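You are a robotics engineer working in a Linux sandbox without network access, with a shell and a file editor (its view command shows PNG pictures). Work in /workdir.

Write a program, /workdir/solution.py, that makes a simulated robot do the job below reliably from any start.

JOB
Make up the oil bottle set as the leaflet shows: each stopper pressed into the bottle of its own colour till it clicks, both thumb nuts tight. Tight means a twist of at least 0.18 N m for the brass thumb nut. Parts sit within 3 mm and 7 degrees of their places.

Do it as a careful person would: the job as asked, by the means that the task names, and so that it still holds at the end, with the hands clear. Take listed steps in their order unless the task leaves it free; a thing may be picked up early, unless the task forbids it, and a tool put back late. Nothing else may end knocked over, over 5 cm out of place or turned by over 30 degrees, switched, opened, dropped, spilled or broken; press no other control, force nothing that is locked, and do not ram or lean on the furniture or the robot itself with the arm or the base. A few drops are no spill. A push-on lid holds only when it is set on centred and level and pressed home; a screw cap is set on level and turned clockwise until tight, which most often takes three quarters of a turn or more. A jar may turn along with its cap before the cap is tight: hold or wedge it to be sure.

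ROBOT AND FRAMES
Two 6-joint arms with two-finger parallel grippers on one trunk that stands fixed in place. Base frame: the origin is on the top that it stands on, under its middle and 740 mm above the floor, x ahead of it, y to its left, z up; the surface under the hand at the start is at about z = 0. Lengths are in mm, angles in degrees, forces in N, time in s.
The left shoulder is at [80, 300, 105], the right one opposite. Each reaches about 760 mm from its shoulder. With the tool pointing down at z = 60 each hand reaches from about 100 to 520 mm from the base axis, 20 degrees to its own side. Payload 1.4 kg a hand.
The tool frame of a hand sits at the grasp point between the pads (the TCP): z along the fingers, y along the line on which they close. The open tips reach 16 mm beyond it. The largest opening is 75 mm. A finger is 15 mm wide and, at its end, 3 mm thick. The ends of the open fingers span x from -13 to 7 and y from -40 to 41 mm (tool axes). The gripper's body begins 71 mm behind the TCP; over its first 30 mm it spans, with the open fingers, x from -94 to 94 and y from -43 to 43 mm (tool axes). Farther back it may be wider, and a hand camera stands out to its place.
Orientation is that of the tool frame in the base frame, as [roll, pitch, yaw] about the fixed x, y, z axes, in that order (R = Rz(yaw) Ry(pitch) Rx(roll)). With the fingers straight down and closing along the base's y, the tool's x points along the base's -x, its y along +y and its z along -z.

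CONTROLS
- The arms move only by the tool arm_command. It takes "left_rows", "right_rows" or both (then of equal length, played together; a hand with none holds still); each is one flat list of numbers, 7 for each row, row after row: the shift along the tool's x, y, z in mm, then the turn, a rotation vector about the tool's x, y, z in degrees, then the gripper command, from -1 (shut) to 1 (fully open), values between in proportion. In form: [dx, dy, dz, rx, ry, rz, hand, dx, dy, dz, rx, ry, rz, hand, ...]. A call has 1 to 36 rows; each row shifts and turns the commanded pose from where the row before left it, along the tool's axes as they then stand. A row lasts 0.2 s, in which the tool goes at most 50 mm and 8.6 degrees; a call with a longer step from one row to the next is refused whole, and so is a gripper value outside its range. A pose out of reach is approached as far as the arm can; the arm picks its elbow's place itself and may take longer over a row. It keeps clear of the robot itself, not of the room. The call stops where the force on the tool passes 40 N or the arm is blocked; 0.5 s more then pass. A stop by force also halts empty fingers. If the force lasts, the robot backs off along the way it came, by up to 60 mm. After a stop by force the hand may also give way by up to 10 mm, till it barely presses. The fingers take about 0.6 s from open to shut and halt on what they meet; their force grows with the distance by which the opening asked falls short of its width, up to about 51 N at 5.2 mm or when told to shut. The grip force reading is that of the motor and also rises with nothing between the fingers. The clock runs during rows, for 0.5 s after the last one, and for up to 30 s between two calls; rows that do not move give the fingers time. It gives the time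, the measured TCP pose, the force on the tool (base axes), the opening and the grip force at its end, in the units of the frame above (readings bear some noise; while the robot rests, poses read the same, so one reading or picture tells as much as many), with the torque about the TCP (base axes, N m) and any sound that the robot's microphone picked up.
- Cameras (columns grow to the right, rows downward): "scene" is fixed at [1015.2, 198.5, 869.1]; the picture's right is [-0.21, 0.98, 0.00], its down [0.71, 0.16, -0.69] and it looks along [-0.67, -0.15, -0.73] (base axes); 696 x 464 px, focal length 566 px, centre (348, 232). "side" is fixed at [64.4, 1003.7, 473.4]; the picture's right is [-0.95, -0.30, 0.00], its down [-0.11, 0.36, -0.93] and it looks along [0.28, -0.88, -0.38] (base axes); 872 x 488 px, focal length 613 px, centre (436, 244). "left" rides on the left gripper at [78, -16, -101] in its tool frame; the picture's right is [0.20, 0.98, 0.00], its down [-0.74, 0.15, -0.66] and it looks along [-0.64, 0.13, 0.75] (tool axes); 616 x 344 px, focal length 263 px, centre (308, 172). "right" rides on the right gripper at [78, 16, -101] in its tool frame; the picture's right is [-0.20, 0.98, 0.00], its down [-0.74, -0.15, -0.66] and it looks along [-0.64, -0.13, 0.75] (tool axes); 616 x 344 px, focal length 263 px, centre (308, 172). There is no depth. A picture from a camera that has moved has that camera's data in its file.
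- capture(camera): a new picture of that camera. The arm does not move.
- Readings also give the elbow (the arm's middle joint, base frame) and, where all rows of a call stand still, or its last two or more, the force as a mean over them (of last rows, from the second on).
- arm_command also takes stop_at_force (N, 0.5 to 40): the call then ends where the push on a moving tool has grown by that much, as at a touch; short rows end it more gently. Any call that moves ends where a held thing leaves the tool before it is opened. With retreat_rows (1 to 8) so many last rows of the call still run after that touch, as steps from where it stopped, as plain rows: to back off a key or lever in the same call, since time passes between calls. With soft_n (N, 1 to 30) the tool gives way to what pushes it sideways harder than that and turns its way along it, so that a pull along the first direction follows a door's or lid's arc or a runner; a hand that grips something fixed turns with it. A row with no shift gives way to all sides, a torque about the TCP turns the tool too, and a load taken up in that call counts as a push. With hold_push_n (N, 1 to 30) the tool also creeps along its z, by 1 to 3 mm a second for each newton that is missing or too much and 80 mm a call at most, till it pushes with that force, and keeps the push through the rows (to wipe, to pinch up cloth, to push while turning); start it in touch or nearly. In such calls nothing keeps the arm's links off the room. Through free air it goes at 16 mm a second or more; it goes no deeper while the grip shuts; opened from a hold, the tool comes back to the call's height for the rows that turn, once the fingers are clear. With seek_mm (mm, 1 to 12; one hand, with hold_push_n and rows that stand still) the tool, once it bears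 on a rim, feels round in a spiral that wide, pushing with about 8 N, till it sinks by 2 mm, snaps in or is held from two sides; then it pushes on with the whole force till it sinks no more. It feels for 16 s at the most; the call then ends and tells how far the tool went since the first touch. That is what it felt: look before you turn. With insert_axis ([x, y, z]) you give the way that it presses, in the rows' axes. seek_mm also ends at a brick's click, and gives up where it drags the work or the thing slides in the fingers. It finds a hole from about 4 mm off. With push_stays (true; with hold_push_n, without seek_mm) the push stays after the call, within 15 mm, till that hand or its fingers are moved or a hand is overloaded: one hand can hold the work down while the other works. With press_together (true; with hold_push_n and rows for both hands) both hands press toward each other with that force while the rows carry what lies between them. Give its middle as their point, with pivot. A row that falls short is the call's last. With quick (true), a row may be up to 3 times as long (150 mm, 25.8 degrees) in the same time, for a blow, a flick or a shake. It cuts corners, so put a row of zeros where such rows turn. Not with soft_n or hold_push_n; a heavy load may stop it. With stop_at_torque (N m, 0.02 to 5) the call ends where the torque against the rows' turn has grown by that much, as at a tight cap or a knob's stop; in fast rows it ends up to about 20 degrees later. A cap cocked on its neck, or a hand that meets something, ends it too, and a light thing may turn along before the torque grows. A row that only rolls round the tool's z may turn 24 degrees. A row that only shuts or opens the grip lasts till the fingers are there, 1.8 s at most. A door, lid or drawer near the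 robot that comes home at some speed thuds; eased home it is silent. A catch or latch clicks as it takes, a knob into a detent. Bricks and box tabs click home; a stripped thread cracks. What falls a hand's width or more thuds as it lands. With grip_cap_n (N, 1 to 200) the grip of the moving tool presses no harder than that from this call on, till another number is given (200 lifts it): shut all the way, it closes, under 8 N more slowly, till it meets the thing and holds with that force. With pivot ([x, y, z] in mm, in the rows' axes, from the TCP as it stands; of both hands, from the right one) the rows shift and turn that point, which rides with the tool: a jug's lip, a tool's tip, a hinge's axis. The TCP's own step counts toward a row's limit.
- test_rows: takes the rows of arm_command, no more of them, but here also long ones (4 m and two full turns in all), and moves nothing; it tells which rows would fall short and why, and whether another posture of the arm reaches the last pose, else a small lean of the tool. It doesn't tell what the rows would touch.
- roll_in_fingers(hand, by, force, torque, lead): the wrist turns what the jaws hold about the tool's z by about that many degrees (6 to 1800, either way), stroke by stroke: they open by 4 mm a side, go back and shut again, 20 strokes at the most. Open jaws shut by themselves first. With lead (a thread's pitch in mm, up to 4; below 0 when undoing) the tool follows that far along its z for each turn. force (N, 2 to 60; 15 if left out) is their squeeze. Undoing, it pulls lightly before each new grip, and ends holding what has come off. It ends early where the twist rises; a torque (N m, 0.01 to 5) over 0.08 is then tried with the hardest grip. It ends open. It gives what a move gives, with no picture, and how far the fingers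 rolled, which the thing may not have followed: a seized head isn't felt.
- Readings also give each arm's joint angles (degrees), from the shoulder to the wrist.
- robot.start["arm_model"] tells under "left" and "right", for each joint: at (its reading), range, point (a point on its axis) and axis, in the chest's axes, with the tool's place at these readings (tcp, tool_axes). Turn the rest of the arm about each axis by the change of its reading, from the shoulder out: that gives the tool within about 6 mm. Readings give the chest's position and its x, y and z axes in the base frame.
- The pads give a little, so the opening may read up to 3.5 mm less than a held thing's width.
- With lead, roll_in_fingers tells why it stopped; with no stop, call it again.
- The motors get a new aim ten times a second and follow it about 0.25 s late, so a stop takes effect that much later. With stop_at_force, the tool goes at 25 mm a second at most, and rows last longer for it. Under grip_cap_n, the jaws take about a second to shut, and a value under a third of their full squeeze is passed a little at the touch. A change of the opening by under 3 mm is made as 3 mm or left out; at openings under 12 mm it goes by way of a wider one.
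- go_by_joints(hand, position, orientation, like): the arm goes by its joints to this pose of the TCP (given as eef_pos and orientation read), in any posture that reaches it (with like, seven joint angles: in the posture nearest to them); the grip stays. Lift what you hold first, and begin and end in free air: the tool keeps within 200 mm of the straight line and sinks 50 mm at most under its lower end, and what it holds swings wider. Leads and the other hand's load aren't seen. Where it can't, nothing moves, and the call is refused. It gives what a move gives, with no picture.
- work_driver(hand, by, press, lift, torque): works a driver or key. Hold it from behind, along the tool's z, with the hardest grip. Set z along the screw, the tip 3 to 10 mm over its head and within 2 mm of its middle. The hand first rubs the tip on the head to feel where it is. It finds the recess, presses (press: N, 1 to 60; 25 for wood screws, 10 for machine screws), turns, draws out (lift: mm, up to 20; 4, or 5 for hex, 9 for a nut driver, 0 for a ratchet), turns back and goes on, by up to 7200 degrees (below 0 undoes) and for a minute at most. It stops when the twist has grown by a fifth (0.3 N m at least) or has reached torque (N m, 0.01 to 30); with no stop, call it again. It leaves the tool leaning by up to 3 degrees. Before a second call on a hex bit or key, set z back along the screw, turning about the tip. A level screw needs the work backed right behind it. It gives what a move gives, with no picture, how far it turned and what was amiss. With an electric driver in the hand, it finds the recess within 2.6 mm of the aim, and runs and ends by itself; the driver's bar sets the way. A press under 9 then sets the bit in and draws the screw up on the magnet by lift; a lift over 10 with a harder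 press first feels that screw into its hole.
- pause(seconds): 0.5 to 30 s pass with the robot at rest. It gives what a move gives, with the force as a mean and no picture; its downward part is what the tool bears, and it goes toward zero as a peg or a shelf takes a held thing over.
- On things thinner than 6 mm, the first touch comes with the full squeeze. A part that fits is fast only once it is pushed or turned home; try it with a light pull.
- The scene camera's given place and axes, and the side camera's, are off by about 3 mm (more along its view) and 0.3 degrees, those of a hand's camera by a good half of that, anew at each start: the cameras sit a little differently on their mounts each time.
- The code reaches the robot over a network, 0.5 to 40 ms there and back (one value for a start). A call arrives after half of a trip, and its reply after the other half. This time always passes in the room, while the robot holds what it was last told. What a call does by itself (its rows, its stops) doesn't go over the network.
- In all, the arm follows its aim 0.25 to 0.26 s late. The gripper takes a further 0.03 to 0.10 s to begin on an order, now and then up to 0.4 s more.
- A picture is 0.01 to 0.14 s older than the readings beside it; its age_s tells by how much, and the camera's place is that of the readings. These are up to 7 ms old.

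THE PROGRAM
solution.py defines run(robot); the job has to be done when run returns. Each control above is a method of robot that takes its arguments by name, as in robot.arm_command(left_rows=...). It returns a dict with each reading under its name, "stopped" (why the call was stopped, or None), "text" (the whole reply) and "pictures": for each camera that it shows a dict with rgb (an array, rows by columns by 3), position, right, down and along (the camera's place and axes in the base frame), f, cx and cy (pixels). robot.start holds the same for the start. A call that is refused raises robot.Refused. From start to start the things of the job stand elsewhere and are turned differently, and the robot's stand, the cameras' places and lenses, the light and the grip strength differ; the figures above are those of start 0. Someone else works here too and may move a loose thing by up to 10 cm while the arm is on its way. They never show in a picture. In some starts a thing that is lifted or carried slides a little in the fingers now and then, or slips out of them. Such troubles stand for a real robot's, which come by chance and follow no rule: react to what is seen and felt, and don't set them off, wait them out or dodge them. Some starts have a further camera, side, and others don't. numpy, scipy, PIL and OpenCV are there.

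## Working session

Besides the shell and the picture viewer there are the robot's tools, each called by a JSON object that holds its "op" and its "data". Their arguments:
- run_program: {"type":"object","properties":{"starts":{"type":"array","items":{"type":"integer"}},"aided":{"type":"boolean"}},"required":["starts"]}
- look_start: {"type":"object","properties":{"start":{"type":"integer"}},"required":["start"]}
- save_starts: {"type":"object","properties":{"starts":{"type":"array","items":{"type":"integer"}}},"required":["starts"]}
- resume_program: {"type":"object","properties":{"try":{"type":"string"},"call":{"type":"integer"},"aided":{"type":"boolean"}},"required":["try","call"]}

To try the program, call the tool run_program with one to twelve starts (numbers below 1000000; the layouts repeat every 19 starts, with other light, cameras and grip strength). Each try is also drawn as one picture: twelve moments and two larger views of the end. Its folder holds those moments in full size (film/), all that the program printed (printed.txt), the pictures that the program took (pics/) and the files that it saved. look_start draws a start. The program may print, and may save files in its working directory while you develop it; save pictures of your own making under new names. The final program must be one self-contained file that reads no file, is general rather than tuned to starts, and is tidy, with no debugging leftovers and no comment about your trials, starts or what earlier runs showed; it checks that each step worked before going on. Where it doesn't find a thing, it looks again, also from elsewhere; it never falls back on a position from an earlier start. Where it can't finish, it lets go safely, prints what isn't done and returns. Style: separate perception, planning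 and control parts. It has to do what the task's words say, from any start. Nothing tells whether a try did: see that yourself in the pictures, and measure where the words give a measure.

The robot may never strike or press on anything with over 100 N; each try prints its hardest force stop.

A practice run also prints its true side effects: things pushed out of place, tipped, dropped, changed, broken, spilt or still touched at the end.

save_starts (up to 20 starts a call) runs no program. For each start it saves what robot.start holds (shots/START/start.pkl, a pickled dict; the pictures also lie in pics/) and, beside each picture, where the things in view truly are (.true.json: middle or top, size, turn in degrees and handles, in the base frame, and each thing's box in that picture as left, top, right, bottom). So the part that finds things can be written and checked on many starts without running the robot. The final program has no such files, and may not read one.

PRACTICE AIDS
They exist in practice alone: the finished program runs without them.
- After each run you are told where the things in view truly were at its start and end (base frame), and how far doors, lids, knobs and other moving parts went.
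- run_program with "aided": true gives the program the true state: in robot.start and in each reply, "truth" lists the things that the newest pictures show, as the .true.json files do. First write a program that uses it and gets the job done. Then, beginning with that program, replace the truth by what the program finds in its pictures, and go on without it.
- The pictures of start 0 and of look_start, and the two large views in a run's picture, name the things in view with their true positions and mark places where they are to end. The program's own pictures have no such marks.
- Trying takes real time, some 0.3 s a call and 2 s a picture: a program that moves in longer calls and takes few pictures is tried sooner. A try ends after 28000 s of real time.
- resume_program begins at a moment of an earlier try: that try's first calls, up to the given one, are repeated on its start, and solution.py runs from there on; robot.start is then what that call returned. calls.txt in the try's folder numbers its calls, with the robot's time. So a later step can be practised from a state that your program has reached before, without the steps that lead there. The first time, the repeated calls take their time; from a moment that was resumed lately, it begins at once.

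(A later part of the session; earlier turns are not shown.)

```bash
cd /workdir; cut -c1-200 runs/045_start1000/say.txt | tail -50
```

```text
19 #9 p4 verify caddy [555.1 -133.2 104.5]
23 #11 p5 verify rest [484.4 258.2 11.5]
29 #14 p6 verify green bottle [210.8 8.5 64.0]
31 #16 p7 verify black stopper [138.5 322.4 13.3]
39 #18 p8 == black stopper left 21.0 to black bottle [0.0 0.0 128.0] hold [-20.4 -76.1 -25.2 -5.3 3.0 8.3]
51 #28 p11   off [4.7 1.3 7.9] sunk 3.7
52 #29 p11 gripped black stopper opening 26.0
62 #33 p13    miss [-0.3 -0.4 -0.3 -35.5 19.1 -4.0] F [0.8 -0.4 0.0]
65 #35 p14    miss [0.0 -0.2 -0.1 -0.0 -1.2 1.0] F [-0.3 -0.2 2.9]
65 #35 p14   down -0.6
71 #42 p16 == black stopper left 7.1 to black bottle [0.0 0.0 128.0] hold [0.0 -66.0 0.0 -5.9 0.0 9.5]
77 #49 p19   off [-0.3 -0.9 0.4] sunk 0.0
78 #50 p19 gripped black stopper opening 25.8
98 #61 p25    miss [0.0 0.2 0.2 -1.2 0.7 42.4] F [-1.3 0.2 -0.1]
103 #65 p27    miss [0.0 0.6 0.0 -0.8 2.5 16.9] F [-0.4 1.0 -0.3]
106 #68 p29    miss [0.4 1.7 -0.1 1.3 0.9 18.3] F [1.0 -0.8 0.7]
109 #71 p31    miss [-0.0 0.1 -0.1 -0.8 0.3 19.3] F [-0.1 0.0 -0.3]
114 #76 p35    miss [0.1 0.0 0.1 -0.9 -0.5 5.9] F [1.5 -0.9 1.2]
114 #76 p35   gate 16 0 height 5.9
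117 #79 p37    miss [0.3 -31.0 0.1 3.0 0.2 4.6] F [-0.6 -0.4 0.5]
117 #79 p37 SETBACK the black stopper has turned in the fingers
125 #83 p39 SETBACK no place found to put down the black stopper
126 #85 p41 SETBACK no place found to put down the black stopper
127 #85 p41 SETBACK no place found to put down the black stopper
129 #87 p43 SETBACK no place found to put down the black stopper
131 #89 p45 SETBACK no place found to put down the black stopper
134 #93 p45 END
```

```bash
cd /workdir && ls && ls src dev && wc -l src/*.py && cat dev/exp.py && tail -60 runs/045_start1000/say.txt
```

```text
dev
pics
runs
shots
solution.py
src
start0
v
dev:
__pycache__
an1.py
base0.py
boxpose.py
bp2.pkl
bp4.pkl
bp5.pkl
build.py
by1.py
cams.pkl
cfg.py
col.pkl
col1.py
crop.py
cuts.py
dbg.py
det1.py
dump.py
dv.py
e1.py
e2.py
e3.py
e4.py
ed.py
err1.py
err2.py
ev_old.py
exp.py
fit1.py
fit2.py
fl.py
fl2.py
fs1.py
fs2.py
fs3.py
fz1.py
fz2.py
g1.py
g2.py
g3.py
h1.py
kin0.py
lay.pkl
lay.py
lb1.py
lg1.py
lg2.py
lib.py
lt.py
m.py
mishap.py
mock.py
mont.py
mv.py
nb.py
notes.pkl
ortho.py
ov.py
par.json
pd1.py
pj.py
pl.py
plot.py
pr1.py
pr2.py
pr3.py
pr4.py
pr5.py
pr6.py
pr7.py
pr8.py
px.py
px2.py
px3.py
q1.py
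q2.py
q3.py
q4.py
r69.py
rec.py
rp.py
sc.pkl
sc1.py
sc2.py
sc3.py
sh.py
sh2.py
shapes1.py
shapes2.py
sim.py
sm.py
sv.py
sw1.py
t1.py
t2.py
t3.py
t4.py
t5.py
t6.py
t7.py
t8.py
th.py
tmp_paint.py
tr.py
w1.py
why.py
z2.py
z3.py
z4.py
zo.py

src:
a_head.py
b_shapes.py
c_arm.py
d_belief.py
e_vision.py
f_world.py
g_plan.py
g_quest.py
h_control.py
j_job.py
k_flow.py
   110 src/a_head.py
   341 src/b_shapes.py
   151 src/c_arm.py
   194 src/d_belief.py
   346 src/e_vision.py
   551 src/f_world.py
   213 src/g_plan.py
   517 src/g_quest.py
   134 src/h_control.py
   403 src/j_job.py
   288 src/k_flow.py
  3248 total
STEPS=[10] if '1000' in os.getcwd() else [14];MOVE=False
Job.review=lambda job:None
def attempt(self, step, *arguments):
    for tries in range(3):
        try:
            if tries: self.clear_away()
            step(*arguments);return True
        except Setback as setback: say("SETBACK", setback)
    return False
Job.attempt=attempt
19 #9 p4 verify caddy [555.1 -133.2 104.5]
23 #11 p5 verify rest [484.4 258.2 11.5]
29 #14 p6 verify green bottle [210.8 8.5 64.0]
31 #16 p7 verify black stopper [138.5 322.4 13.3]
39 #18 p8 == black stopper left 21.0 to black bottle [0.0 0.0 128.0] hold [-20.4 -76.1 -25.2 -5.3 3.0 8.3]
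51 #28 p11   off [4.7 1.3 7.9] sunk 3.7
52 #29 p11 gripped black stopper opening 26.0
62 #33 p13    miss [-0.3 -0.4 -0.3 -35.5 19.1 -4.0] F [0.8 -0.4 0.0]
65 #35 p14    miss [0.0 -0.2 -0.1 -0.0 -1.2 1.0] F [-0.3 -0.2 2.9]
65 #35 p14   down -0.6
71 #42 p16 == black stopper left 7.1 to black bottle [0.0 0.0 128.0] hold [0.0 -66.0 0.0 -5.9 0.0 9.5]
77 #49 p19   off [-0.3 -0.9 0.4] sunk 0.0
78 #50 p19 gripped black stopper opening 25.8
98 #61 p25    miss [0.0 0.2 0.2 -1.2 0.7 42.4] F [-1.3 0.2 -0.1]
103 #65 p27    miss [0.0 0.6 0.0 -0.8 2.5 16.9] F [-0.4 1.0 -0.3]
106 #68 p29    miss [0.4 1.7 -0.1 1.3 0.9 18.3] F [1.0 -0.8 0.7]
109 #71 p31    miss [-0.0 0.1 -0.1 -0.8 0.3 19.3] F [-0.1 0.0 -0.3]
114 #76 p35    miss [0.1 0.0 0.1 -0.9 -0.5 5.9] F [1.5 -0.9 1.2]
114 #76 p35   gate 16 0 height 5.9
117 #79 p37    miss [0.3 -31.0 0.1 3.0 0.2 4.6] F [-0.6 -0.4 0.5]
117 #79 p37 SETBACK the black stopper has turned in the fingers
125 #83 p39 SETBACK no place found to put down the black stopper
126 #85 p41 SETBACK no place found to put down the black stopper
127 #85 p41 SETBACK no place found to put down the black stopper
129 #87 p43 SETBACK no place found to put down the black stopper
131 #89 p45 SETBACK no place found to put down the black stopper
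134 #93 p45 END
```

```bash
cd /workdir && cat src/k_flow.py
```

```text
# ======================================================================
# Control: the job as a whole
# ======================================================================
class Job:
    """Fills the seats in the leaflet's order and mends what goes wrong on the way."""

    def __init__(self, robot):
        self.world = World(robot)
        self.crew = {}
        self.crew.update({arm: Worker(robot, self.world, arm, self.crew)
                          for arm in self.world.arms.values()})
        self.seats, self.label_votes = seats_of(self.world), 0.0

    def unfold(self):
        """Lifts both hands clear of the table, whatever stands on it."""
        for arm, worker in self.crew.items():
            joints = worker.hand.joints() - (0, 25 * RAD, 0, 0, 0, 0)
            worker.hand.travel([joints, parking(arm.side)])

    def inspect(self, name):
        picture = self.world.inspect(name, self.seats)
        if self.world["caddy"].found and abs(self.label_votes) < 1.9:
            self.label_votes += self.world.label_votes(picture)

    def look_round(self):
        """Inspects the table through the fixed cameras and those of the empty hands."""
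        for name in self.world.cameras:
            if name not in SIDES:
                self.inspect(name)
        for arm, worker in self.crew.items():
            with contextlib.suppress(NoWay):
                if not self.carrier():
                    worker.go(lookout(arm.side), 75)
                    self.inspect(arm.name)

    def look_at(self, points, distance):
        """Inspects some points from well above, through the nearer hand's camera."""
        place = points.mean(0)
        workers = self.carrier()[:1] if self.carrier() else self.crew.values()
        for worker in sorted(workers, key=lambda worker: -worker.arm.side * place[1]):
            with contextlib.suppress(NoWay):
                if worker.view(points, facing(worker.arm.side, place), distance, lowest=200):
                    return self.inspect(worker.arm.name)

    def verify(self):
        """Has a closer look at the things that were seen only from afar."""
        for thing in self.world.known() * 2:
            if thing.found and not thing.sure and thing.checks < 2 and thing.name != "leaflet":
                say("verify", thing.name, thing.middle())
                thing.checks += 1
                self.look_at(thing.points(), 300)

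    def search(self, wanted, views):
        """Looks where the table is least known, until none of the wanted things is missing."""
        self.verify()
        for _ in range(views):
            if not wanted():
                break
            say("search", [thing.name for thing in self.world.things if not thing.found])
            points = self.world.unseen_place()
            self.look_at(points, 330)
            self.world.coverage += 0.1 * (cdist(GROUND, points).min(1) < 50)
            self.verify()

    def survey(self):
        """Finds all things, and tells the caddy's front from its back."""
        world, caddy = self.world, self.world["caddy"]
        self.look_round()
        self.search(lambda: any(not thing.found for thing in world.things), 12)
        for side in (-1, 1) * 2:
            if caddy.found and abs(self.label_votes) < 1.9:
                wall = corners((-40, 75 * side, 20), (40, 90 * side, 30))
                self.look_at(carry(caddy.where(), wall), 280)
        if abs(self.label_votes) < 0.5:
            raise Setback("the caddy's label hasn't been seen")
        if self.label_votes < 0:
            world.belief.recast(caddy, turn(2, np.pi))
        self.label_votes = np.inf

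    def spares(self, name):
        """The known things of a name that haven't been seated."""
        seated = [seat.holder for seat in self.seats if seat.is_filled()]
        return [thing for thing in self.world.known() if thing.name == name and thing not in seated]

    def fetch(self, plan):
        """Plans a move, has a close look at its thing, plans anew and picks the thing up."""
        move, examined = plan(), []
        while np.isfinite(move.cost):
            worker, thing = self.crew[move.arm], move.thing
            if (worker, thing) in examined:
                say("==", thing.name, worker.arm.name, "%.1f" % move.cost, "to", move.seat.support and move.seat.support.name, move.seat.pose[:3, 3], "hold", step_between(np.eye(4), move.hold @ inverse(POINTING_DOWN)) * DEG)
                worker.take(move)
                return worker, thing, move.seat
            lift, seen = grasps_of(thing.name).lift, thing.where()
            worker.examine(thing, worker.over(seen @ move.hold, lift, lift + 20))
            examined.append((worker, thing))
            change = np.abs(step_between(seen, thing.where()))
            if move.seat.support or (change > [0.1] * 3 + [8] * 3).any():
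                move = plan()
        raise NoWay("no way found to take the next part to its place")

    def reconsider(self, name):
        """Has another look round the spare things of a name, for what only seems in the way."""
        world = self.world
        for thing in self.spares(name):
            self.look_at(thing.points(), 260)
        for thing in world.known():
            if thing.parent is None and not thing.sure and thing.name != "leaflet":
                world.refute(thing)
        self.search(lambda: any(thing.met and not thing.found for thing in world.things), 3)

    def deliver(self, worker, thing, seat):
        """Sets a held thing into a seat, or on the table if that can't be reached as it is held."""
        cost, spin = Planner(self.world).setting(worker.arm, thing, seat)
        if seat.support and np.isfinite(cost):
            worker.examine(seat.support, Insertion(worker, thing, seat, spin).above())
            cost, spin = Planner(self.world).setting(worker.arm, thing, seat)
        if not np.isfinite(cost):
            return self.put_aside(worker, thing, seat if seat.support else None)
        Insertion(worker, thing, seat, spin).carry_out()
        lift = grasps_of(thing.name).lift
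        try:
            seat.fast = seat.is_pressed() and worker.press()
        finally:
            worker.let_go(seat)
        worker.rise(lift, lift + 20)
        if seat.support is None:
            self.world.recheck(worker.arm.name, thing, 0)
        elif worker.sight(*thing.carriers(), thing, nudges=(0, 3))[-1] is False:
            say("released unseen", thing.name)
            self.confirm(worker, thing)

    def confirm(self, worker, thing):
        """Looks from other sides for a thing that didn't show in its seat."""
        for _ in range(3):
            with contextlib.suppress(Setback):
                return worker.examine(thing, worker.hand.joints())
            if not thing.found:
                raise Setback("the %s isn't in its place" % thing.name)

    def put_aside(self, worker, thing, seat=None):
        """Sets a held thing on the table: a part where it suits, the caddy where it stood."""
        planner, stood = Planner(self.world), Seat(thing.name, None, worker.origin[1])
        if thing.name == "caddy" and np.isfinite(planner.setting(worker.arm, thing, stood)[0]):
            thing.fumbles.append((worker.arm, stood.pose @ inverse(thing.pose)))
            return self.deliver(worker, thing, stood)
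        spot = planner.resting_place(worker.arm, thing, seat)
        if spot is None:
            raise Setback("no place found to put down the %s" % thing.name)
        self.deliver(worker, thing, spot)

    def carrier(self):
        """The worker that holds a thing, and that thing; or None."""
        laden = [(worker, worker.load()) for worker in self.crew.values() if worker.load()]
        return laden[0] if laden else None

    def place_caddy(self):
        """Moves the caddy to where both arms can work on it, if need be."""
        caddy, left = self.world["caddy"], [seat for seat in self.seats if not seat.is_filled()]
        if self.carrier():
            self.put_aside(*self.carrier())
        stand = Planner(self.world).better_stand(left)
        if stand is None:
            return
        say("stand", stand.pose[:3, 3], yaw_of(stand.pose) / RAD)
        for thing in Planner(self.world).in_the_way(stand.pose, 16):
            self.deliver(*self.fetch(lambda: Planner(self.world).clearing(thing, stand)))
        self.deliver(*self.fetch(lambda: Planner(self.world).direct(caddy, stand)))

    def fill(self, seat):
        """Brings a thing into a seat, by way of the table if need be."""
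        for _ in range(5):
            for distance in (200, 260):
                if seat.is_in_doubt() and seat.support in self.world.known():
                    self.look_at(carry(seat.place(), seat.holder.kind.bounds), distance)
            self.search(lambda: not self.world["caddy"].found
                        or not (seat.is_filled() or self.spares(seat.name)), 10)
            if seat.is_filled():
                return
            if not self.world["caddy"].found or not self.spares(seat.name):
                raise Setback("the caddy or the %s can't be found" % seat.name)
            if self.carrier():
                worker, thing, goal = *self.carrier(), seat
            else:
                worker, thing, goal = self.fetch(
                    lambda: Planner(self.world).next_move(self.spares(seat.name), seat))
            if thing.name != seat.name:
                self.put_aside(worker, thing)
            elif worker.clumsy and is_loose(thing) and goal is seat:
                self.put_aside(worker, thing, seat)
            else:
                self.deliver(worker, thing, goal)
        if not seat.is_filled():
            raise Setback("the %s isn't in its place yet" % seat.name)

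    def fasten(self, seat):
        """Screws a seated nut tight, or presses a seated stopper home."""
        thing, planner = seat.holder, Planner(self.world)
        move, span = planner.swing(thing) if seat.name == "nut" else (planner.regrip(thing), 0)
        if not np.isfinite(move.cost):
            raise Setback("no way found to get at the %s" % thing.name)
        say("== fasten", thing.name, move.arm.name, "%.1f" % move.cost, span / RAD)
        worker = self.crew[move.arm]
        worker.examine(thing, worker.over(thing.where() @ move.hold, 24, 44))
        if span:
            seat.fast = Screwing(worker, seat, move, span).carry_out()
        else:
            worker.reach(move)
            worker.hand.grip(0)
            seat.fast = worker.holds() and worker.press()
        worker.withdraw()
        if not seat.fast:
            thing.fumbles.append((move.arm, thing.where() @ move.hold))
            raise Setback("the %s isn't fast" % thing.name)

    def complete(self, seat):
        try:
            self.fill(seat)
        except NoWay:
            self.clear_away()
            self.reconsider(seat.name)
            raise
        if not seat.is_done():
            self.fasten(seat)

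    def review(self):
        """Parks the hands and looks over the finished set once more."""
        caddy = self.world["caddy"]
        self.look_at(caddy.points(), 300)
        self.clear_away()
        self.look_round()
        if not caddy.found:
            raise Setback("the caddy isn't where it was")

    def clear_away(self):
        """Lifts the hands off their work and parks those that are empty."""
        for worker in self.crew.values():
            worker.withdraw()
        for name in self.world.cameras:
            if name not in SIDES and self.world["caddy"].found:
                self.world.look([name], self.world["caddy"], nudges=(0, 3, 12, 45))
        for worker in self.crew.values():
            if not worker.load():
                worker.park()

    def attempt(self, step, *arguments):
        """Does a step, again after a setback; tells whether it worked."""
        for tries in range(7):
            try:
                if tries:
                    self.clear_away()
                    self.look_round()
                step(*arguments)
                return True
            except (Setback, self.world.robot.Refused, np.linalg.LinAlgError) as setback:
                print("Setback:", setback)
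                say("SETBACK", setback)
        return False

    def open_seats(self):
        return [seat for seat in self.seats if not seat.is_done()]

    def perform(self):
        self.unfold()
        if not self.attempt(self.survey):
            return
        self.attempt(self.place_caddy)
        for _ in range(2 * len(self.seats)):
            if not self.open_seats() or not self.attempt(self.complete, self.open_seats()[0]):
                break
        self.attempt(self.review)

    def leave(self):
        """Puts down what a hand still holds, and parks the hands."""
        if self.carrier():
            self.put_aside(*self.carrier())
        self.clear_away()


def run(robot):
    job = Job(robot)
    job.perform()
    job.attempt(job.leave)
    for seat in job.open_seats():
        lack = "fast" if seat.is_filled() else "in place"
        print("Not done: the %s isn't %s." % (seat.name, lack))
    if not job.open_seats():
        print("The set is made up.")
```

```bash
cd /workdir && cat src/g_quest.py
```

```text
# ======================================================================
# Planning: grasps and seats
# ======================================================================
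POINTING_DOWN = frame(np.diag([-1.0, 1.0, -1.0]))


def holding(point, tilt, depth, spin=0):
    """The tool's pose in a thing's axes, when a point of the thing lies so deep between the pads.
    It is spun about the thing's z and tilted about the line on which the fingers close (above
    zero lifts the camera's side)."""
    return (shift(*point) @ turn(2, spin * RAD) @ POINTING_DOWN @ turn(1, tilt * RAD)
            @ shift(1, 0, -depth))


class Grasps:
    """The ways to hold a kind of thing.

    spare: the gap on each side of it while the fingers are open.
    lift: how far the hand goes straight up from it."""

    def __init__(self, kind, width, spare, lift, depth, points, spins, tilts, cost):
        self.kind, self.spare, self.lift = kind, spare, lift
        self.turns = turn(2, np.arange(kind.turns) * 2 * np.pi / kind.turns)
        self.tools, self.costs, self.widths = np.zeros((0, 4, 4)), np.zeros(0), np.zeros(0)
        body = hand_balls(1, width + 2 * spare)
        for point, spin, tilt in itertools.product(points, spins, tilts):
            tool = holding(point, tilt, depth, spin)
            if (kind.distance(carry(tool, body[:, :3])) - body[:, 3]).min() > min(spare - 1, 4):
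                self.add(tool, cost(point, tilt), width)

    def add(self, tool, cost, width):
        self.tools = np.concatenate([self.tools, tool[None]])
        self.costs, self.widths = np.r_[self.costs, cost], np.r_[self.widths, width]


@functools.cache
def grasps_of(name):
    kind, sort = KINDS[name], name.split()[-1]
    tilts = range(-50, 31, 5)

    def upright(point, tilt):
        return (tilt / 35) ** 2 + (min(tilt + 15, 0) / 16) ** 2

    if sort == "divider":
        points = [(x, 0, 50) for x in (-48, -44, -40, -36, -20, 20, 36, 40, 44, 48)]
        grasps = Grasps(kind, 2 * kind.halves[0, 1], 8, 26, 6, points, [0], tilts[2:],
                        lambda point, tilt: (tilt / 30) ** 2 + (point[0] / 35) ** 2)
        for x, spin, tilt in itertools.product((-22, 22), (0, 180), (-40, -30, 0, 20, 30, 35)):
            edgeways = holding((x, -28, 6 * abs(np.sin(tilt * RAD))), tilt, 13, spin)
            grasps.add(inverse(kind.rests[0]) @ edgeways, (tilt / 35) ** 2, 56)
        return grasps
    if sort == "bottle":
        grasps = Grasps(kind, 23.6, 8, 34, 2, [(0, 0, 114)], range(0, 90, 15), tilts[::2], upright)
        for tilt in (-90, -70, -60, -50, -40, 45, 55, 90):
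            grasps.add(holding((0, 0, 60), tilt, 3), 8, 49.6)
        return grasps
    if sort == "collar":
        return Grasps(kind, 39.8, 6, 24, 8, [(0, 0, 7.5)], [0], [-100, -85, -70, -60, *tilts],
                      upright)
    if sort == "nut":
        return Grasps(kind, 25, 7, 24, 8, [(0, 0, 11)], [0], [-100, -85, -70, -60, *tilts],
                      lambda point, tilt: (tilt / 50) ** 2)
    if sort == "handle":
        points = [(x, 0, 7) for x in (-30, 0, 30)]
        return Grasps(kind, 22, 7, 24, 7, points, [0], range(-50, 41, 5),
                      lambda point, tilt: (tilt / 50) ** 2 + (point[0] / 40) ** 2)
    if sort == "stopper":
        grasps = Grasps(kind, 26.2, 7, 34, 6, [(0, 0, 8)], [0], range(-150, 151, 6),
                        lambda point, tilt: min(((tilt + 20) / 50) ** 2, 3))
        for end in (-1, 1):
            grasps.add(shift(z=1) @ turn(0, end * np.pi / 2) @ shift(1, 0, -7), 5, 34)
        return grasps
    points = [(x, y, 34) for x in (-45, -24, 24, 45) for y in (-62.5, 62.5)]
    return Grasps(kind, 11, 8, 34, 2, points, [0], tilts,
                  lambda point, tilt: (tilt / 40) ** 2 + (point[0] / 30) ** 2)


def way_up(tools):
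    """The most upright way along which open fingers leave a thing without brushing it."""
    return unit(UP - tools[..., :3, 1] * tools[..., 2:3, 1])


def stand_costs(space, tools, lift, least=1):
    """How awkward it is to bring the tool down to these poses from so high above, and up again."""
    costs = np.full(tools.shape[:-2], np.inf)
    open_to = (tools[..., 2, 2] < -0.15) & (np.abs(tools[..., 2, 1]) < 0.6)
    tools, heights = tools[open_to], np.linspace(0, lift, int(lift / 25) + 2)
    joints = space.arm.joints_to(np.array([moved(tools, height * UP) for height in heights]
                                          + [moved(tools, min(lift, 36) * way_up(tools))]))
    room = joint_room(joints).min(0)
    clearance = np.where(room > (0.9 + 0.3 * least) * RAD, FAR, -99.0)
    for level in joints:
        left = clearance > least
        clearance[left] = np.minimum(clearance[left], space.clearance(level[left]))
    tightness = 12 * np.exp(-clearance.clip(-9) / 5) + 12 * np.exp(-room.clip(0) / (2.5 * RAD))
    costs[open_to] = np.where(clearance > least, tightness + 14 * tools[:, 2, 1] ** 2, np.inf)
    return costs


def jamming(arm, kind, holds, starts, ends):
    """A cost where a tall thing, held so, would hit the arm's links between two tool poses."""
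    if kind.size < 250:
        return 0
    joints = np.linspace(*np.broadcast_arrays(arm.joints_to(starts), arm.joints_to(ends)), 30)
    joints = np.nan_to_num(joints)
    middles, radii = arm_balls(arm.side, joints, np.zeros((0, 4)))
    gaps = kind.distance(carry(holds @ inverse(tool_pose(arm.side, joints)), middles)) - radii
    return 40 * (gaps.min((0, -1)) < 2)


def cramped(arm, tools):
    """Whether an arm lacks the room for the command that presses down hard at these poses."""
    joints = np.nan_to_num(arm.joints_to(tools))
    joints -= giving_way(arm.side, joints, 25 * UP)
    return (joint_room(joints) < 0) | (room_to_itself(arm.side, joints, 26) < 12)


class Seat:
    """Where a thing of some name belongs: a pose in its support's axes, or on the table.

    gates: the heights over that pose at which it has to find its way into something.
    play: how far it may be off sideways there.
    early: how far above that pose the fingers have to let it go.
    beside: other things that help to see where it is."""

    def __init__(self, name, support, pose, gates=(), play=3.0, early=0, beside=()):
        self.name, self.support, self.pose, self.beside = name, support, pose, beside
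        self.gates, self.play, self.early = gates, play, early
        self.lift = max(gates, default=20) + 5
        self.assign(None, None)

    def assign(self, thing, spin):
        """Notes which thing is brought here, and how it is turned about its own z."""
        self.holder, self.spin, self.fast, self.turned = thing, spin, False, 0.0

    def is_in_doubt(self):
        """Whether the thing that was brought here has been lost from sight."""
        return bool(self.holder and not self.holder.found)

    def is_pressed(self):
        return bool(self.support) and self.name.endswith("stopper")

    def is_filled(self):
        return bool(self.holder and self.holder.found and self.holder.parent is self.support)

    def is_done(self):
        return self.is_filled() and (self.fast or not (self.is_pressed() or self.name == "nut"))

    def place(self, layout=None):
        """The seated thing's pose in the room."""
        if self.support is None:
            return self.pose
        return (layout[self.support] if layout else self.support.where()) @ self.pose

    def lowest(self, layout=None):
        return moved(self.place(layout), self.early * UP)


CELLS = {"black": (29.5, 30), "green": (-29.5, 30), "blue": (29.5, -30), "white": (-29.5, -30)}


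def seats_of(world):
    """The seats in the order of the leaflet; the caddy's label faces along its -y."""
    caddy, bottles = world["caddy"], [world[colour + " bottle"] for colour in COLOURS]
    return [Seat("pale divider", caddy, shift(z=9), [36], 0.4, 14),
            Seat("dark divider", caddy, shift(z=9) @ turn(2, np.pi / 2), [56, 36, 28], 0.6),
            *[Seat(colour + " bottle", caddy, shift(*CELLS[colour], 9), [54, 34], 1.5)
              for colour in COLOURS],
            *[Seat("collar", bottle, shift(z=91.5), [36.5], 1.2, 6) for bottle in bottles],
            *[Seat(colour + " stopper", bottle, shift(z=128), [16], 1.2)
              for colour, bottle in zip(COLOURS, bottles)],
            Seat("handle", caddy, shift(z=184.2), [25], 0.8),
            *[Seat("nut", caddy, shift(x, 0, 203), [6.2], 0.4, 0, [world["handle"]])
              for x in STUDS]]


# ======================================================================
# Planning: which arm takes what where
# ======================================================================
Move = collections.namedtuple("Move", "cost arm thing hold width spare seat")
NO_MOVE = Move(np.inf, *[None] * 6)
NARROW = 3.5
DETOUR = 9.0
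OUT_OF_THE_WAY = shift(z=-999)


def cheapest(moves):
    return min(moves, key=lambda move: move.cost, default=NO_MOVE)


def wariness(thing, arm, tools):
    """A cost for tool poses like those in which an arm has failed at a thing."""
    return sum(2 + 7 * np.exp(((tools[..., :3, :3] * tool[:3, :3]).sum((-1, -2)) - 3) / 0.15)
               for fumbler, tool in thing.fumbles if fumbler is arm)


class Planner:
    """Plans on a layout: the things' poses, as they are or as they might be."""

    def __init__(self, world, layout=None, reserved=()):
        self.world, self.arms, self.reserved = world, list(world.arms.values()), list(reserved)
        self.layout = layout or {thing: thing.where() for thing in world.things if thing.met}

    def after(self, thing, pose):
        return Planner(self.world, {**self.layout, thing: pose}, self.reserved)

    def obstacles(self, but=None):
        return [(thing.kind, pose) for thing, pose in self.layout.items()
                if thing is not but and but not in thing.carriers()]

    def space(self, arm, opening, but=None, laden=False, postures=()):
        """An arm's room among all things but one, which is in its hand if it is laden."""
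        load = (but.kind, but.pose) if laden and but else None
        return Space(self.world, arm, self.obstacles(but), opening, load, postures)

    def stands(self, arm, thing, pose, lift, spare, usable=True, least=1):
        """For each way to hold a thing at a pose: the least cost, and the tool in its axes."""
        grasps = grasps_of(thing.name)
        holds = grasps.turns[None] @ grasps.tools[:, None]
        costs = np.full(holds.shape[:2], np.inf)
        for width in set(grasps.widths[usable & (grasps.widths > 0)]):
            chosen = usable & (grasps.widths == width)
            space = self.space(arm, width + 2 * spare, thing).around(thing.kind, pose)
            costs[chosen] = stand_costs(space, pose @ holds[chosen], lift, least)
        return costs.min(1), holds[np.arange(len(holds)), costs.argmin(1)]

    def picks(self, arm, thing):
        """The costs, holds and spare openings for picking a thing up, narrow in a tight place.
        A lying bottle is best not taken by its neck, about which it would swing."""
        grasps, pose = grasps_of(thing.name), self.layout[thing]
        costs, holds = self.stands(arm, thing, pose, grasps.lift, grasps.spare)
        tight, others = self.stands(arm, thing, pose, grasps.lift, NARROW, costs > 8, -1.5)
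        narrow = tight + 4 < costs
        holds = np.where(narrow[:, None, None], others, holds)
        costs = np.minimum(tight + 4, costs) + grasps.costs + wariness(thing, arm, pose @ holds)
        if thing.name.endswith("bottle") and pose[2, 2] < 0.5:
            costs += 25 * (grasps.widths < 30)
        return costs, holds, np.where(narrow, NARROW, grasps.spare)

    def settings(self, arm, thing, seat, usable=True, starts=None):
        """The cost of seating a thing, for each way to hold it, coming from these tool poses."""
        pose = seat.lowest(self.layout)
        costs, holds = self.stands(arm, thing, pose, seat.lift - seat.early, NARROW, usable)
        if starts is not None:
            costs[usable] += jamming(arm, thing.kind, holds[usable], starts[usable],
                                     pose @ holds[usable])
        return costs + 6 * cramped(arm, pose @ holds) if seat.is_pressed() else costs

    def direct(self, thing, seat, picks=None):
        """The best move by which one arm takes a thing to a seat."""
        moves = []
        for arm in self.arms:
            costs, holds, spares = picks[arm] if picks else self.picks(arm, thing)
            costs = costs + self.settings(arm, thing, seat, np.isfinite(costs),
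                                          self.layout[thing] @ holds)
            best = costs.argmin()
            moves.append(Move(costs[best], arm, thing, holds[best],
                              grasps_of(thing.name).widths[best], spares[best], seat))
        return cheapest(moves)

    def slots(self, divider):
        """Seats for a divider in its slot of the rack: as it came, or standing on its end."""
        slot, on_end = shift(*dict(KINDS["rack"].carries)[divider.name]), shift(-28) @ lying(61.5)
        poses = [shift(x) @ turn(2, yaw) @ on_end for x in (-25, 25) for yaw in (0, np.pi)]
        return [Seat(divider.name, self.world["rack"], slot @ pose, [14], 0.6)
                for pose in [np.eye(4), *poses]]

    def spots(self, thing, rest, centre=(300, 0), count=10):
        """Free seats on the table for a thing resting so, well apart, those near a place first."""
        places = np.mgrid[130:481:20, -440:441:20, 12:13].reshape(3, -1).T
        room = np.min([kind.distance(carry(inverse(pose), places))
                       for kind, pose in self.obstacles(thing) + self.reserved], 0)
        room -= np.linalg.norm(carry(rest, thing.kind.bounds)[:, :2], axis=1).max()
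        feet = cdist(places[:, :2], [(60, 300), (60, -300), (-60, 0)]).min(1)
        costs = np.linalg.norm(places[:, :2] - centre, axis=1) / 60 + 14 * np.exp(-room / 22)
        costs[(room < 12) | (feet < 190)] = np.inf
        poses = turn(2, np.arange(0, thing.kind.period(rest), 30) * RAD) @ rest
        seats = []
        while len(seats) < count * len(poses) and np.isfinite(costs.min()):
            place = places[costs.argmin()]
            away = np.linalg.norm(places - place, axis=1)
            costs += 4 * ramp(away, 110, 0) + 9 * (away == 0)
            seats += [Seat(thing.name, None, shift(*place[:2]) @ pose) for pose in poses]
        return seats

    def stages(self, thing, **where):
        """Seats at which a thing may stop on its way."""
        if thing.name.endswith("divider"):
            return self.slots(thing)
        return self.spots(thing, thing.kind.rests[0], **where)

    def onward(self, thing, seats, further=lambda seat: 0):
        """A function that tells the cost of taking a thing from a stage to the best of some seats,
        and further from there."""
        grasps, tolls = grasps_of(thing.name), [further(seat) for seat in seats]
        ends = {arm: np.min([self.settings(arm, thing, seat) + toll
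                             for seat, toll in zip(seats, tolls)], 0) for arm in self.arms}

        def cost(stage):
            return min((end + grasps.costs + self.stands(arm, thing, stage.place(), grasps.lift,
                                                         grasps.spare, np.isfinite(end))[0]).min()
                       for arm, end in ends.items())
        return cost

    def relay(self, thing, stages, onward=lambda stage: 0):
        """The best move that sets a thing down at one of some stages, counting its way on."""
        picks, best = {arm: self.picks(arm, thing) for arm in self.arms}, NO_MOVE
        least = min(costs.min() for costs, _, _ in picks.values())
        for k, stage in enumerate(stages if np.isfinite(least) else ()):
            if k > 0.3 * len(stages) and best.cost < least + DETOUR + 13:
                break
            move = self.direct(thing, stage, picks)
            cost = move.cost + DETOUR + 3 * k / len(stages)
            if cost < best.cost:
                best = cheapest([best, move._replace(cost=cost + onward(stage))])
        return best

    def turn_round(self, thing, seat):
        """The best move that lays a fallen thing down again so that it can be stood up."""
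        first = self.onward(thing, [seat])
        onward = self.onward(thing, [seat, *self.stages(thing, count=2)],
                             lambda stage: 0 if stage is seat else DETOUR + first(stage))
        return self.relay(thing, self.spots(thing, thing.kind.rests[-1]), onward)

    def next_move(self, things, seat):
        """The best move that brings one of some things to a seat, or nearer to it.  A divider that
        lies flat can only be taken by its edges, and has to go back into the rack first."""
        if seat.name.endswith("divider") and abs(self.layout[things[0]][2, 1]) > 0.5:
            seat = self.slots(things[0])[0]
        best = cheapest([self.direct(thing, seat) for thing in things])
        if best.cost > DETOUR + 5:
            best = cheapest([best] + [
                self.relay(thing, self.stages(thing), self.onward(thing, [seat]))
                for thing in things])
        if not np.isfinite(best.cost):
            best = cheapest([self.turn_round(thing, seat) for thing in things])
        return best

    def setting(self, arm, thing, seat, least=-3):
        """The cost of seating a thing as it is held, and the best turn about its own z."""
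        turns = grasps_of(thing.name).turns
        space = self.space(arm, arm.opening + 2 * NARROW, thing).around(thing.kind, seat.lowest())
        tools = seat.lowest() @ turns @ inverse(thing.pose)
        costs = stand_costs(space, tools, seat.lift - seat.early, least)
        costs += jamming(arm, thing.kind, inverse(thing.pose), arm.where(), tools)
        return costs.min(), turns[costs.argmin()]

    def regrip(self, thing):
        """The best move that takes hold of a thing where it is."""
        moves = []
        for arm in self.arms:
            costs, holds, spares = self.picks(arm, thing)
            costs += 6 * cramped(arm, self.layout[thing] @ holds)
            best = costs.argmin()
            moves.append(Move(costs[best], arm, thing, holds[best],
                              grasps_of(thing.name).widths[best], spares[best], None))
        return cheapest(moves)

    def swing(self, nut):
        """The move that takes hold of a nut on its stud for the longest clockwise stroke,
        and the angle of that stroke."""
        angles, best = np.arange(72) * 5 * RAD, (NO_MOVE, 0)
        for arm, tilt in itertools.product(self.arms, (-25, -30, -35, -40, -45)):
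            holds = turn(2, -angles) @ holding((0, 0, 11.5), tilt, 9)
            space, tools = self.space(arm, 37, nut), self.layout[nut] @ holds
            costs = stand_costs(space, moved(tools, -2 * UP), 6, 2)
            for start in np.flatnonzero(np.isfinite(stand_costs(space, tools, 24))):
                count = np.argmin(np.roll(np.isfinite(costs), -start))
                cost = (np.roll(costs, -start)[:count].sum() / max(count, 1) / 3
                        + 200 / (count + 0.1) + wariness(nut, arm, tools[start]))
                if count > 3 and cost < best[0].cost:
                    best = Move(cost, arm, nut, holds[start], 25, 6, None), angles[count - 1]
        return best

    def resting_place(self, arm, thing, seat=None):
        """A stage for a held thing, from where it can go on to its seat; or None."""
        onward = self.onward(thing, [seat]) if seat else lambda stage: 0
        others = [self.spots(thing, rest, count=3) for rest in thing.kind.rests]
        for stages in [self.stages(thing, centre=(300, 60 * arm.side)), *others]:
            costs = [self.setting(arm, thing, stage, 1)[0] for stage in stages]
            costs = [cost + min(onward(stage), 50) if np.isfinite(cost) else cost
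                     for cost, stage in zip(costs, stages)]
            if np.isfinite(min(costs, default=np.inf)):
                return stages[np.argmin(costs)]
        return None

    def clearing(self, thing, stand):
        """The best move that takes a thing out of the way of the caddy's new stand."""
        planner = Planner(self.world, self.layout, [(KINDS["caddy"], stand.pose)])
        side = np.sign(thing.middle()[1] - stand.pose[1, 3])
        return planner.relay(thing, planner.stages(thing, centre=(300, 170 * side)))

    def outlook(self, seats, cleared=(), limit=np.inf):
        """How awkward it will be to fill these seats, once some things have been cleared away."""
        planner, total = self, 0.0
        spare = [thing for thing in self.layout if self.world["caddy"] not in thing.carriers()]
        for thing in cleared:
            planner = planner.after(thing, OUT_OF_THE_WAY)
        for seat in seats:
            thing = next((thing for thing in spare if thing.name == seat.name), None)
            if thing and total < limit:
                spare.remove(thing)
                grasps = grasps_of(seat.name)
                picks = [grasps.costs if thing in cleared else planner.picks(arm, thing)[0]
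                         for arm in self.arms]
                relayed = grasps.costs + np.min(picks) + DETOUR * (1 if is_loose(thing) else 4)
                if "stopper" in seat.name:
                    relayed[np.abs(grasps.tools[:, 2, 2]) > np.cos(40 * RAD)] = np.inf
                total += min(90, *[
                    (planner.settings(arm, thing, seat) + np.minimum(costs, relayed)).min()
                    for arm, costs in zip(self.arms, picks)])
                planner = planner.after(thing, seat.place(planner.layout))
        return total

    def in_the_way(self, pose, margin):
        """The things that would be closer than a margin to the caddy at this pose."""
        ground = carry(pose, np.mgrid[-94:95:23.5, -68:69:17, 6:7].reshape(3, -1).T)
        return [thing for thing, place in self.layout.items() if thing.name != "caddy"
                and thing.kind.distance(carry(inverse(place), ground)).min() < margin]

    def caddy_stands(self, count):
        """Poses for the caddy that promise to suit both arms, and what has to make way there."""
        x, y, yaw = np.mgrid[210:421:20, -200:181:20, 0:180:10].reshape(3, -1)
        costs = 0
        for arm in self.arms:
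            askew = np.abs(wrapped(yaw - np.arctan2(y - 300 * arm.side, x - 60) / RAD, 180))
            far = np.hypot(x - 60, y - 300 * arm.side)
            costs += np.minimum((np.maximum(far - 340, 0) / 35) ** 2
                                + (np.minimum(far - 270, 0) / 25) ** 2
                                + ((askew - 45) / 14) ** 2, 16)
        backs = inverse(frame(None, np.c_[x, y, 0 * x]) @ turn(2, yaw * RAD))
        for thing, pose in self.layout.items():
            if thing.name not in ("caddy", "leaflet") and not thing.carriers():
                points = carry(backs, carry(pose, thing.kind.balls[:, :3]))[..., :2]
                gap = np.linalg.norm(np.maximum(np.abs(points) - (94, 68), 0), axis=-1)
                gap = (gap - thing.kind.balls[:, 3]).min(1)
                costs += (ramp(gap, 45, 15) * 4 if is_loose(thing)
                          else ramp(gap, 60, 15) * 4 + 99 * (gap < 15))
        for _ in range(count):
            best = costs.argmin()
            costs += 5 * ramp(np.hypot(np.hypot(x - x[best], y - y[best]),
                                       3 * wrapped(yaw - yaw[best], 180)), 90, 0)
            pose = inverse(backs[best])
            yield pose, self.in_the_way(pose, 16)

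    def better_stand(self, seats):
        """A seat on the table to which the caddy should be moved first; None if it stands well."""
        caddy = self.world["caddy"]
        best, least = None, self.outlook(seats) - DETOUR
        picks = {arm: self.picks(arm, caddy) for arm in self.arms}
        for pose, blockers in self.caddy_stands(14):
            cleared = Planner(self.world, self.layout | dict.fromkeys(blockers, OUT_OF_THE_WAY))
            total = (cleared.direct(caddy, Seat("caddy", None, pose), picks).cost
                     + DETOUR * len(blockers))
            if total < least and all(is_loose(thing) for thing in blockers):
                if np.cos(yaw_of(pose) - yaw_of(self.layout[caddy])) < 0:
                    pose = pose @ turn(2, np.pi)
                total += self.after(caddy, pose).outlook(seats, blockers, least - total)
                if total < least:
                    best, least = Seat("caddy", None, pose), total
        return best

    def best_view(self, space, points, joints, costs, balls=np.zeros((0, 4))):
        """Of joint angles with their costs, those from which the hand's camera sees the most of
        some points, past the things and some balls; None if none has room."""
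        best = np.argsort(costs)[:600]
        best = best[space.clearance(joints[best]) > 32][:40]
        camera = self.world.cameras[space.arm.name]
        lens = camera.lens(space.opening)
        others = [(kind, inverse(back)) for kind, back, _ in space.obstacles
                  if np.median(kind.distance(carry(back, points))) > 2]
        held = [(space.load[0], inverse(camera.pose) @ space.load[1])] if space.load else []
        for k in best:
            back = inverse(space.arm.tool_at(joints[k]) @ camera.pose)
            shown = carry(back, points)
            lens.balls = np.c_[carry(back, balls[:, :3]), 0.85 * balls[:, 3]]
            things = held + [(kind, back @ pose) for kind, pose in others]
            costs[k] += 6 * (1 - np.mean(lens.shows(shown) & unhidden(shown, things)))
        return joints[best[costs[best].argmin()]] if len(best) else None

    def viewpoint(self, space, points, near, distance, lowest=0, shunned=np.zeros(3)):
        """Joint angles not far from `near` at which the hand's camera sees these points well, and
        not along a shunned line."""
        random = np.random.default_rng(self.world.pictures_taken)
        ways = random.normal(size=(6000, 6)) / JOINT_WEIGHTS
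        joints = near + ways * random.uniform(0, 0.5, (len(ways), 1))
        joints = joints[joint_room(joints) > 2 * RAD]
        tools = space.arm.tool_at(joints)
        eyes = tools @ self.world.cameras[space.arm.name].pose
        seen = carry(inverse(eyes), points.mean(0))
        costs = (2 * joint_distance(joints, near) + 9 * (tools[:, 2, 3] < lowest)
                 + 4 * (unit(eyes[:, :3, 3] - points.mean(0)) @ shunned) ** 2
                 + 2 * np.abs(np.log(np.linalg.norm(seen, axis=1) / distance))
                 + 3 * np.linalg.norm((unit(seen) - unit((0, -0.1, 1))) * (0.6, 1, 1), axis=1))
        if space.most_lean:
            costs += 9 * (space.lean(joints) > space.most_lean - 3 * RAD)
        return self.best_view(space, points, joints, costs)

    def vantage(self, arm, points, postures):
        """Joint angles at which an idle hand's camera sees, from another side, the points at which
        the other hand works in these postures."""
        random, count = np.random.default_rng(self.world.pictures_taken), 60000
        camera, other = self.world.cameras[arm.name], self.world.partner(arm)
        target, distance = points.mean(0), random.uniform(170, 400, count)
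        rays = unit(random.uniform((-0.85, -0.45, 1), (0.85, 0.25, 1), (count, 3)))
        axes = Rotation.random(count, random).as_matrix()
        eyes = frame(axes, target - np.einsum("nij,nj->ni", axes, rays * distance[:, None]))
        tools = eyes @ inverse(camera.pose)
        keep = (tools[:, 2, 3] > 130) & (np.linalg.norm(tools[:, :3, 3] - target, axis=1) > 130)
        keep[keep] = joint_room(joints_for(arm.side, tools[keep])) > 0
        joints, sights = arm.joints_to(tools[keep]), unit(eyes[keep, :3, 3] - target)
        rival = other.tool_at(postures[0]) @ self.world.cameras[other.name].pose
        costs = (5 * np.log(distance[keep]) + 3 * (sights @ unit(rival[:3, 3] - target)) ** 2
                 + 0.3 * np.nan_to_num(joint_distance(joints, parking(arm.side)))
                 + 9 * (joint_room(joints) < 3 * RAD))
        return self.best_view(self.space(arm, 75, postures=postures), points, joints, costs,
                              self.world.robot_balls(other, postures[0]))
```

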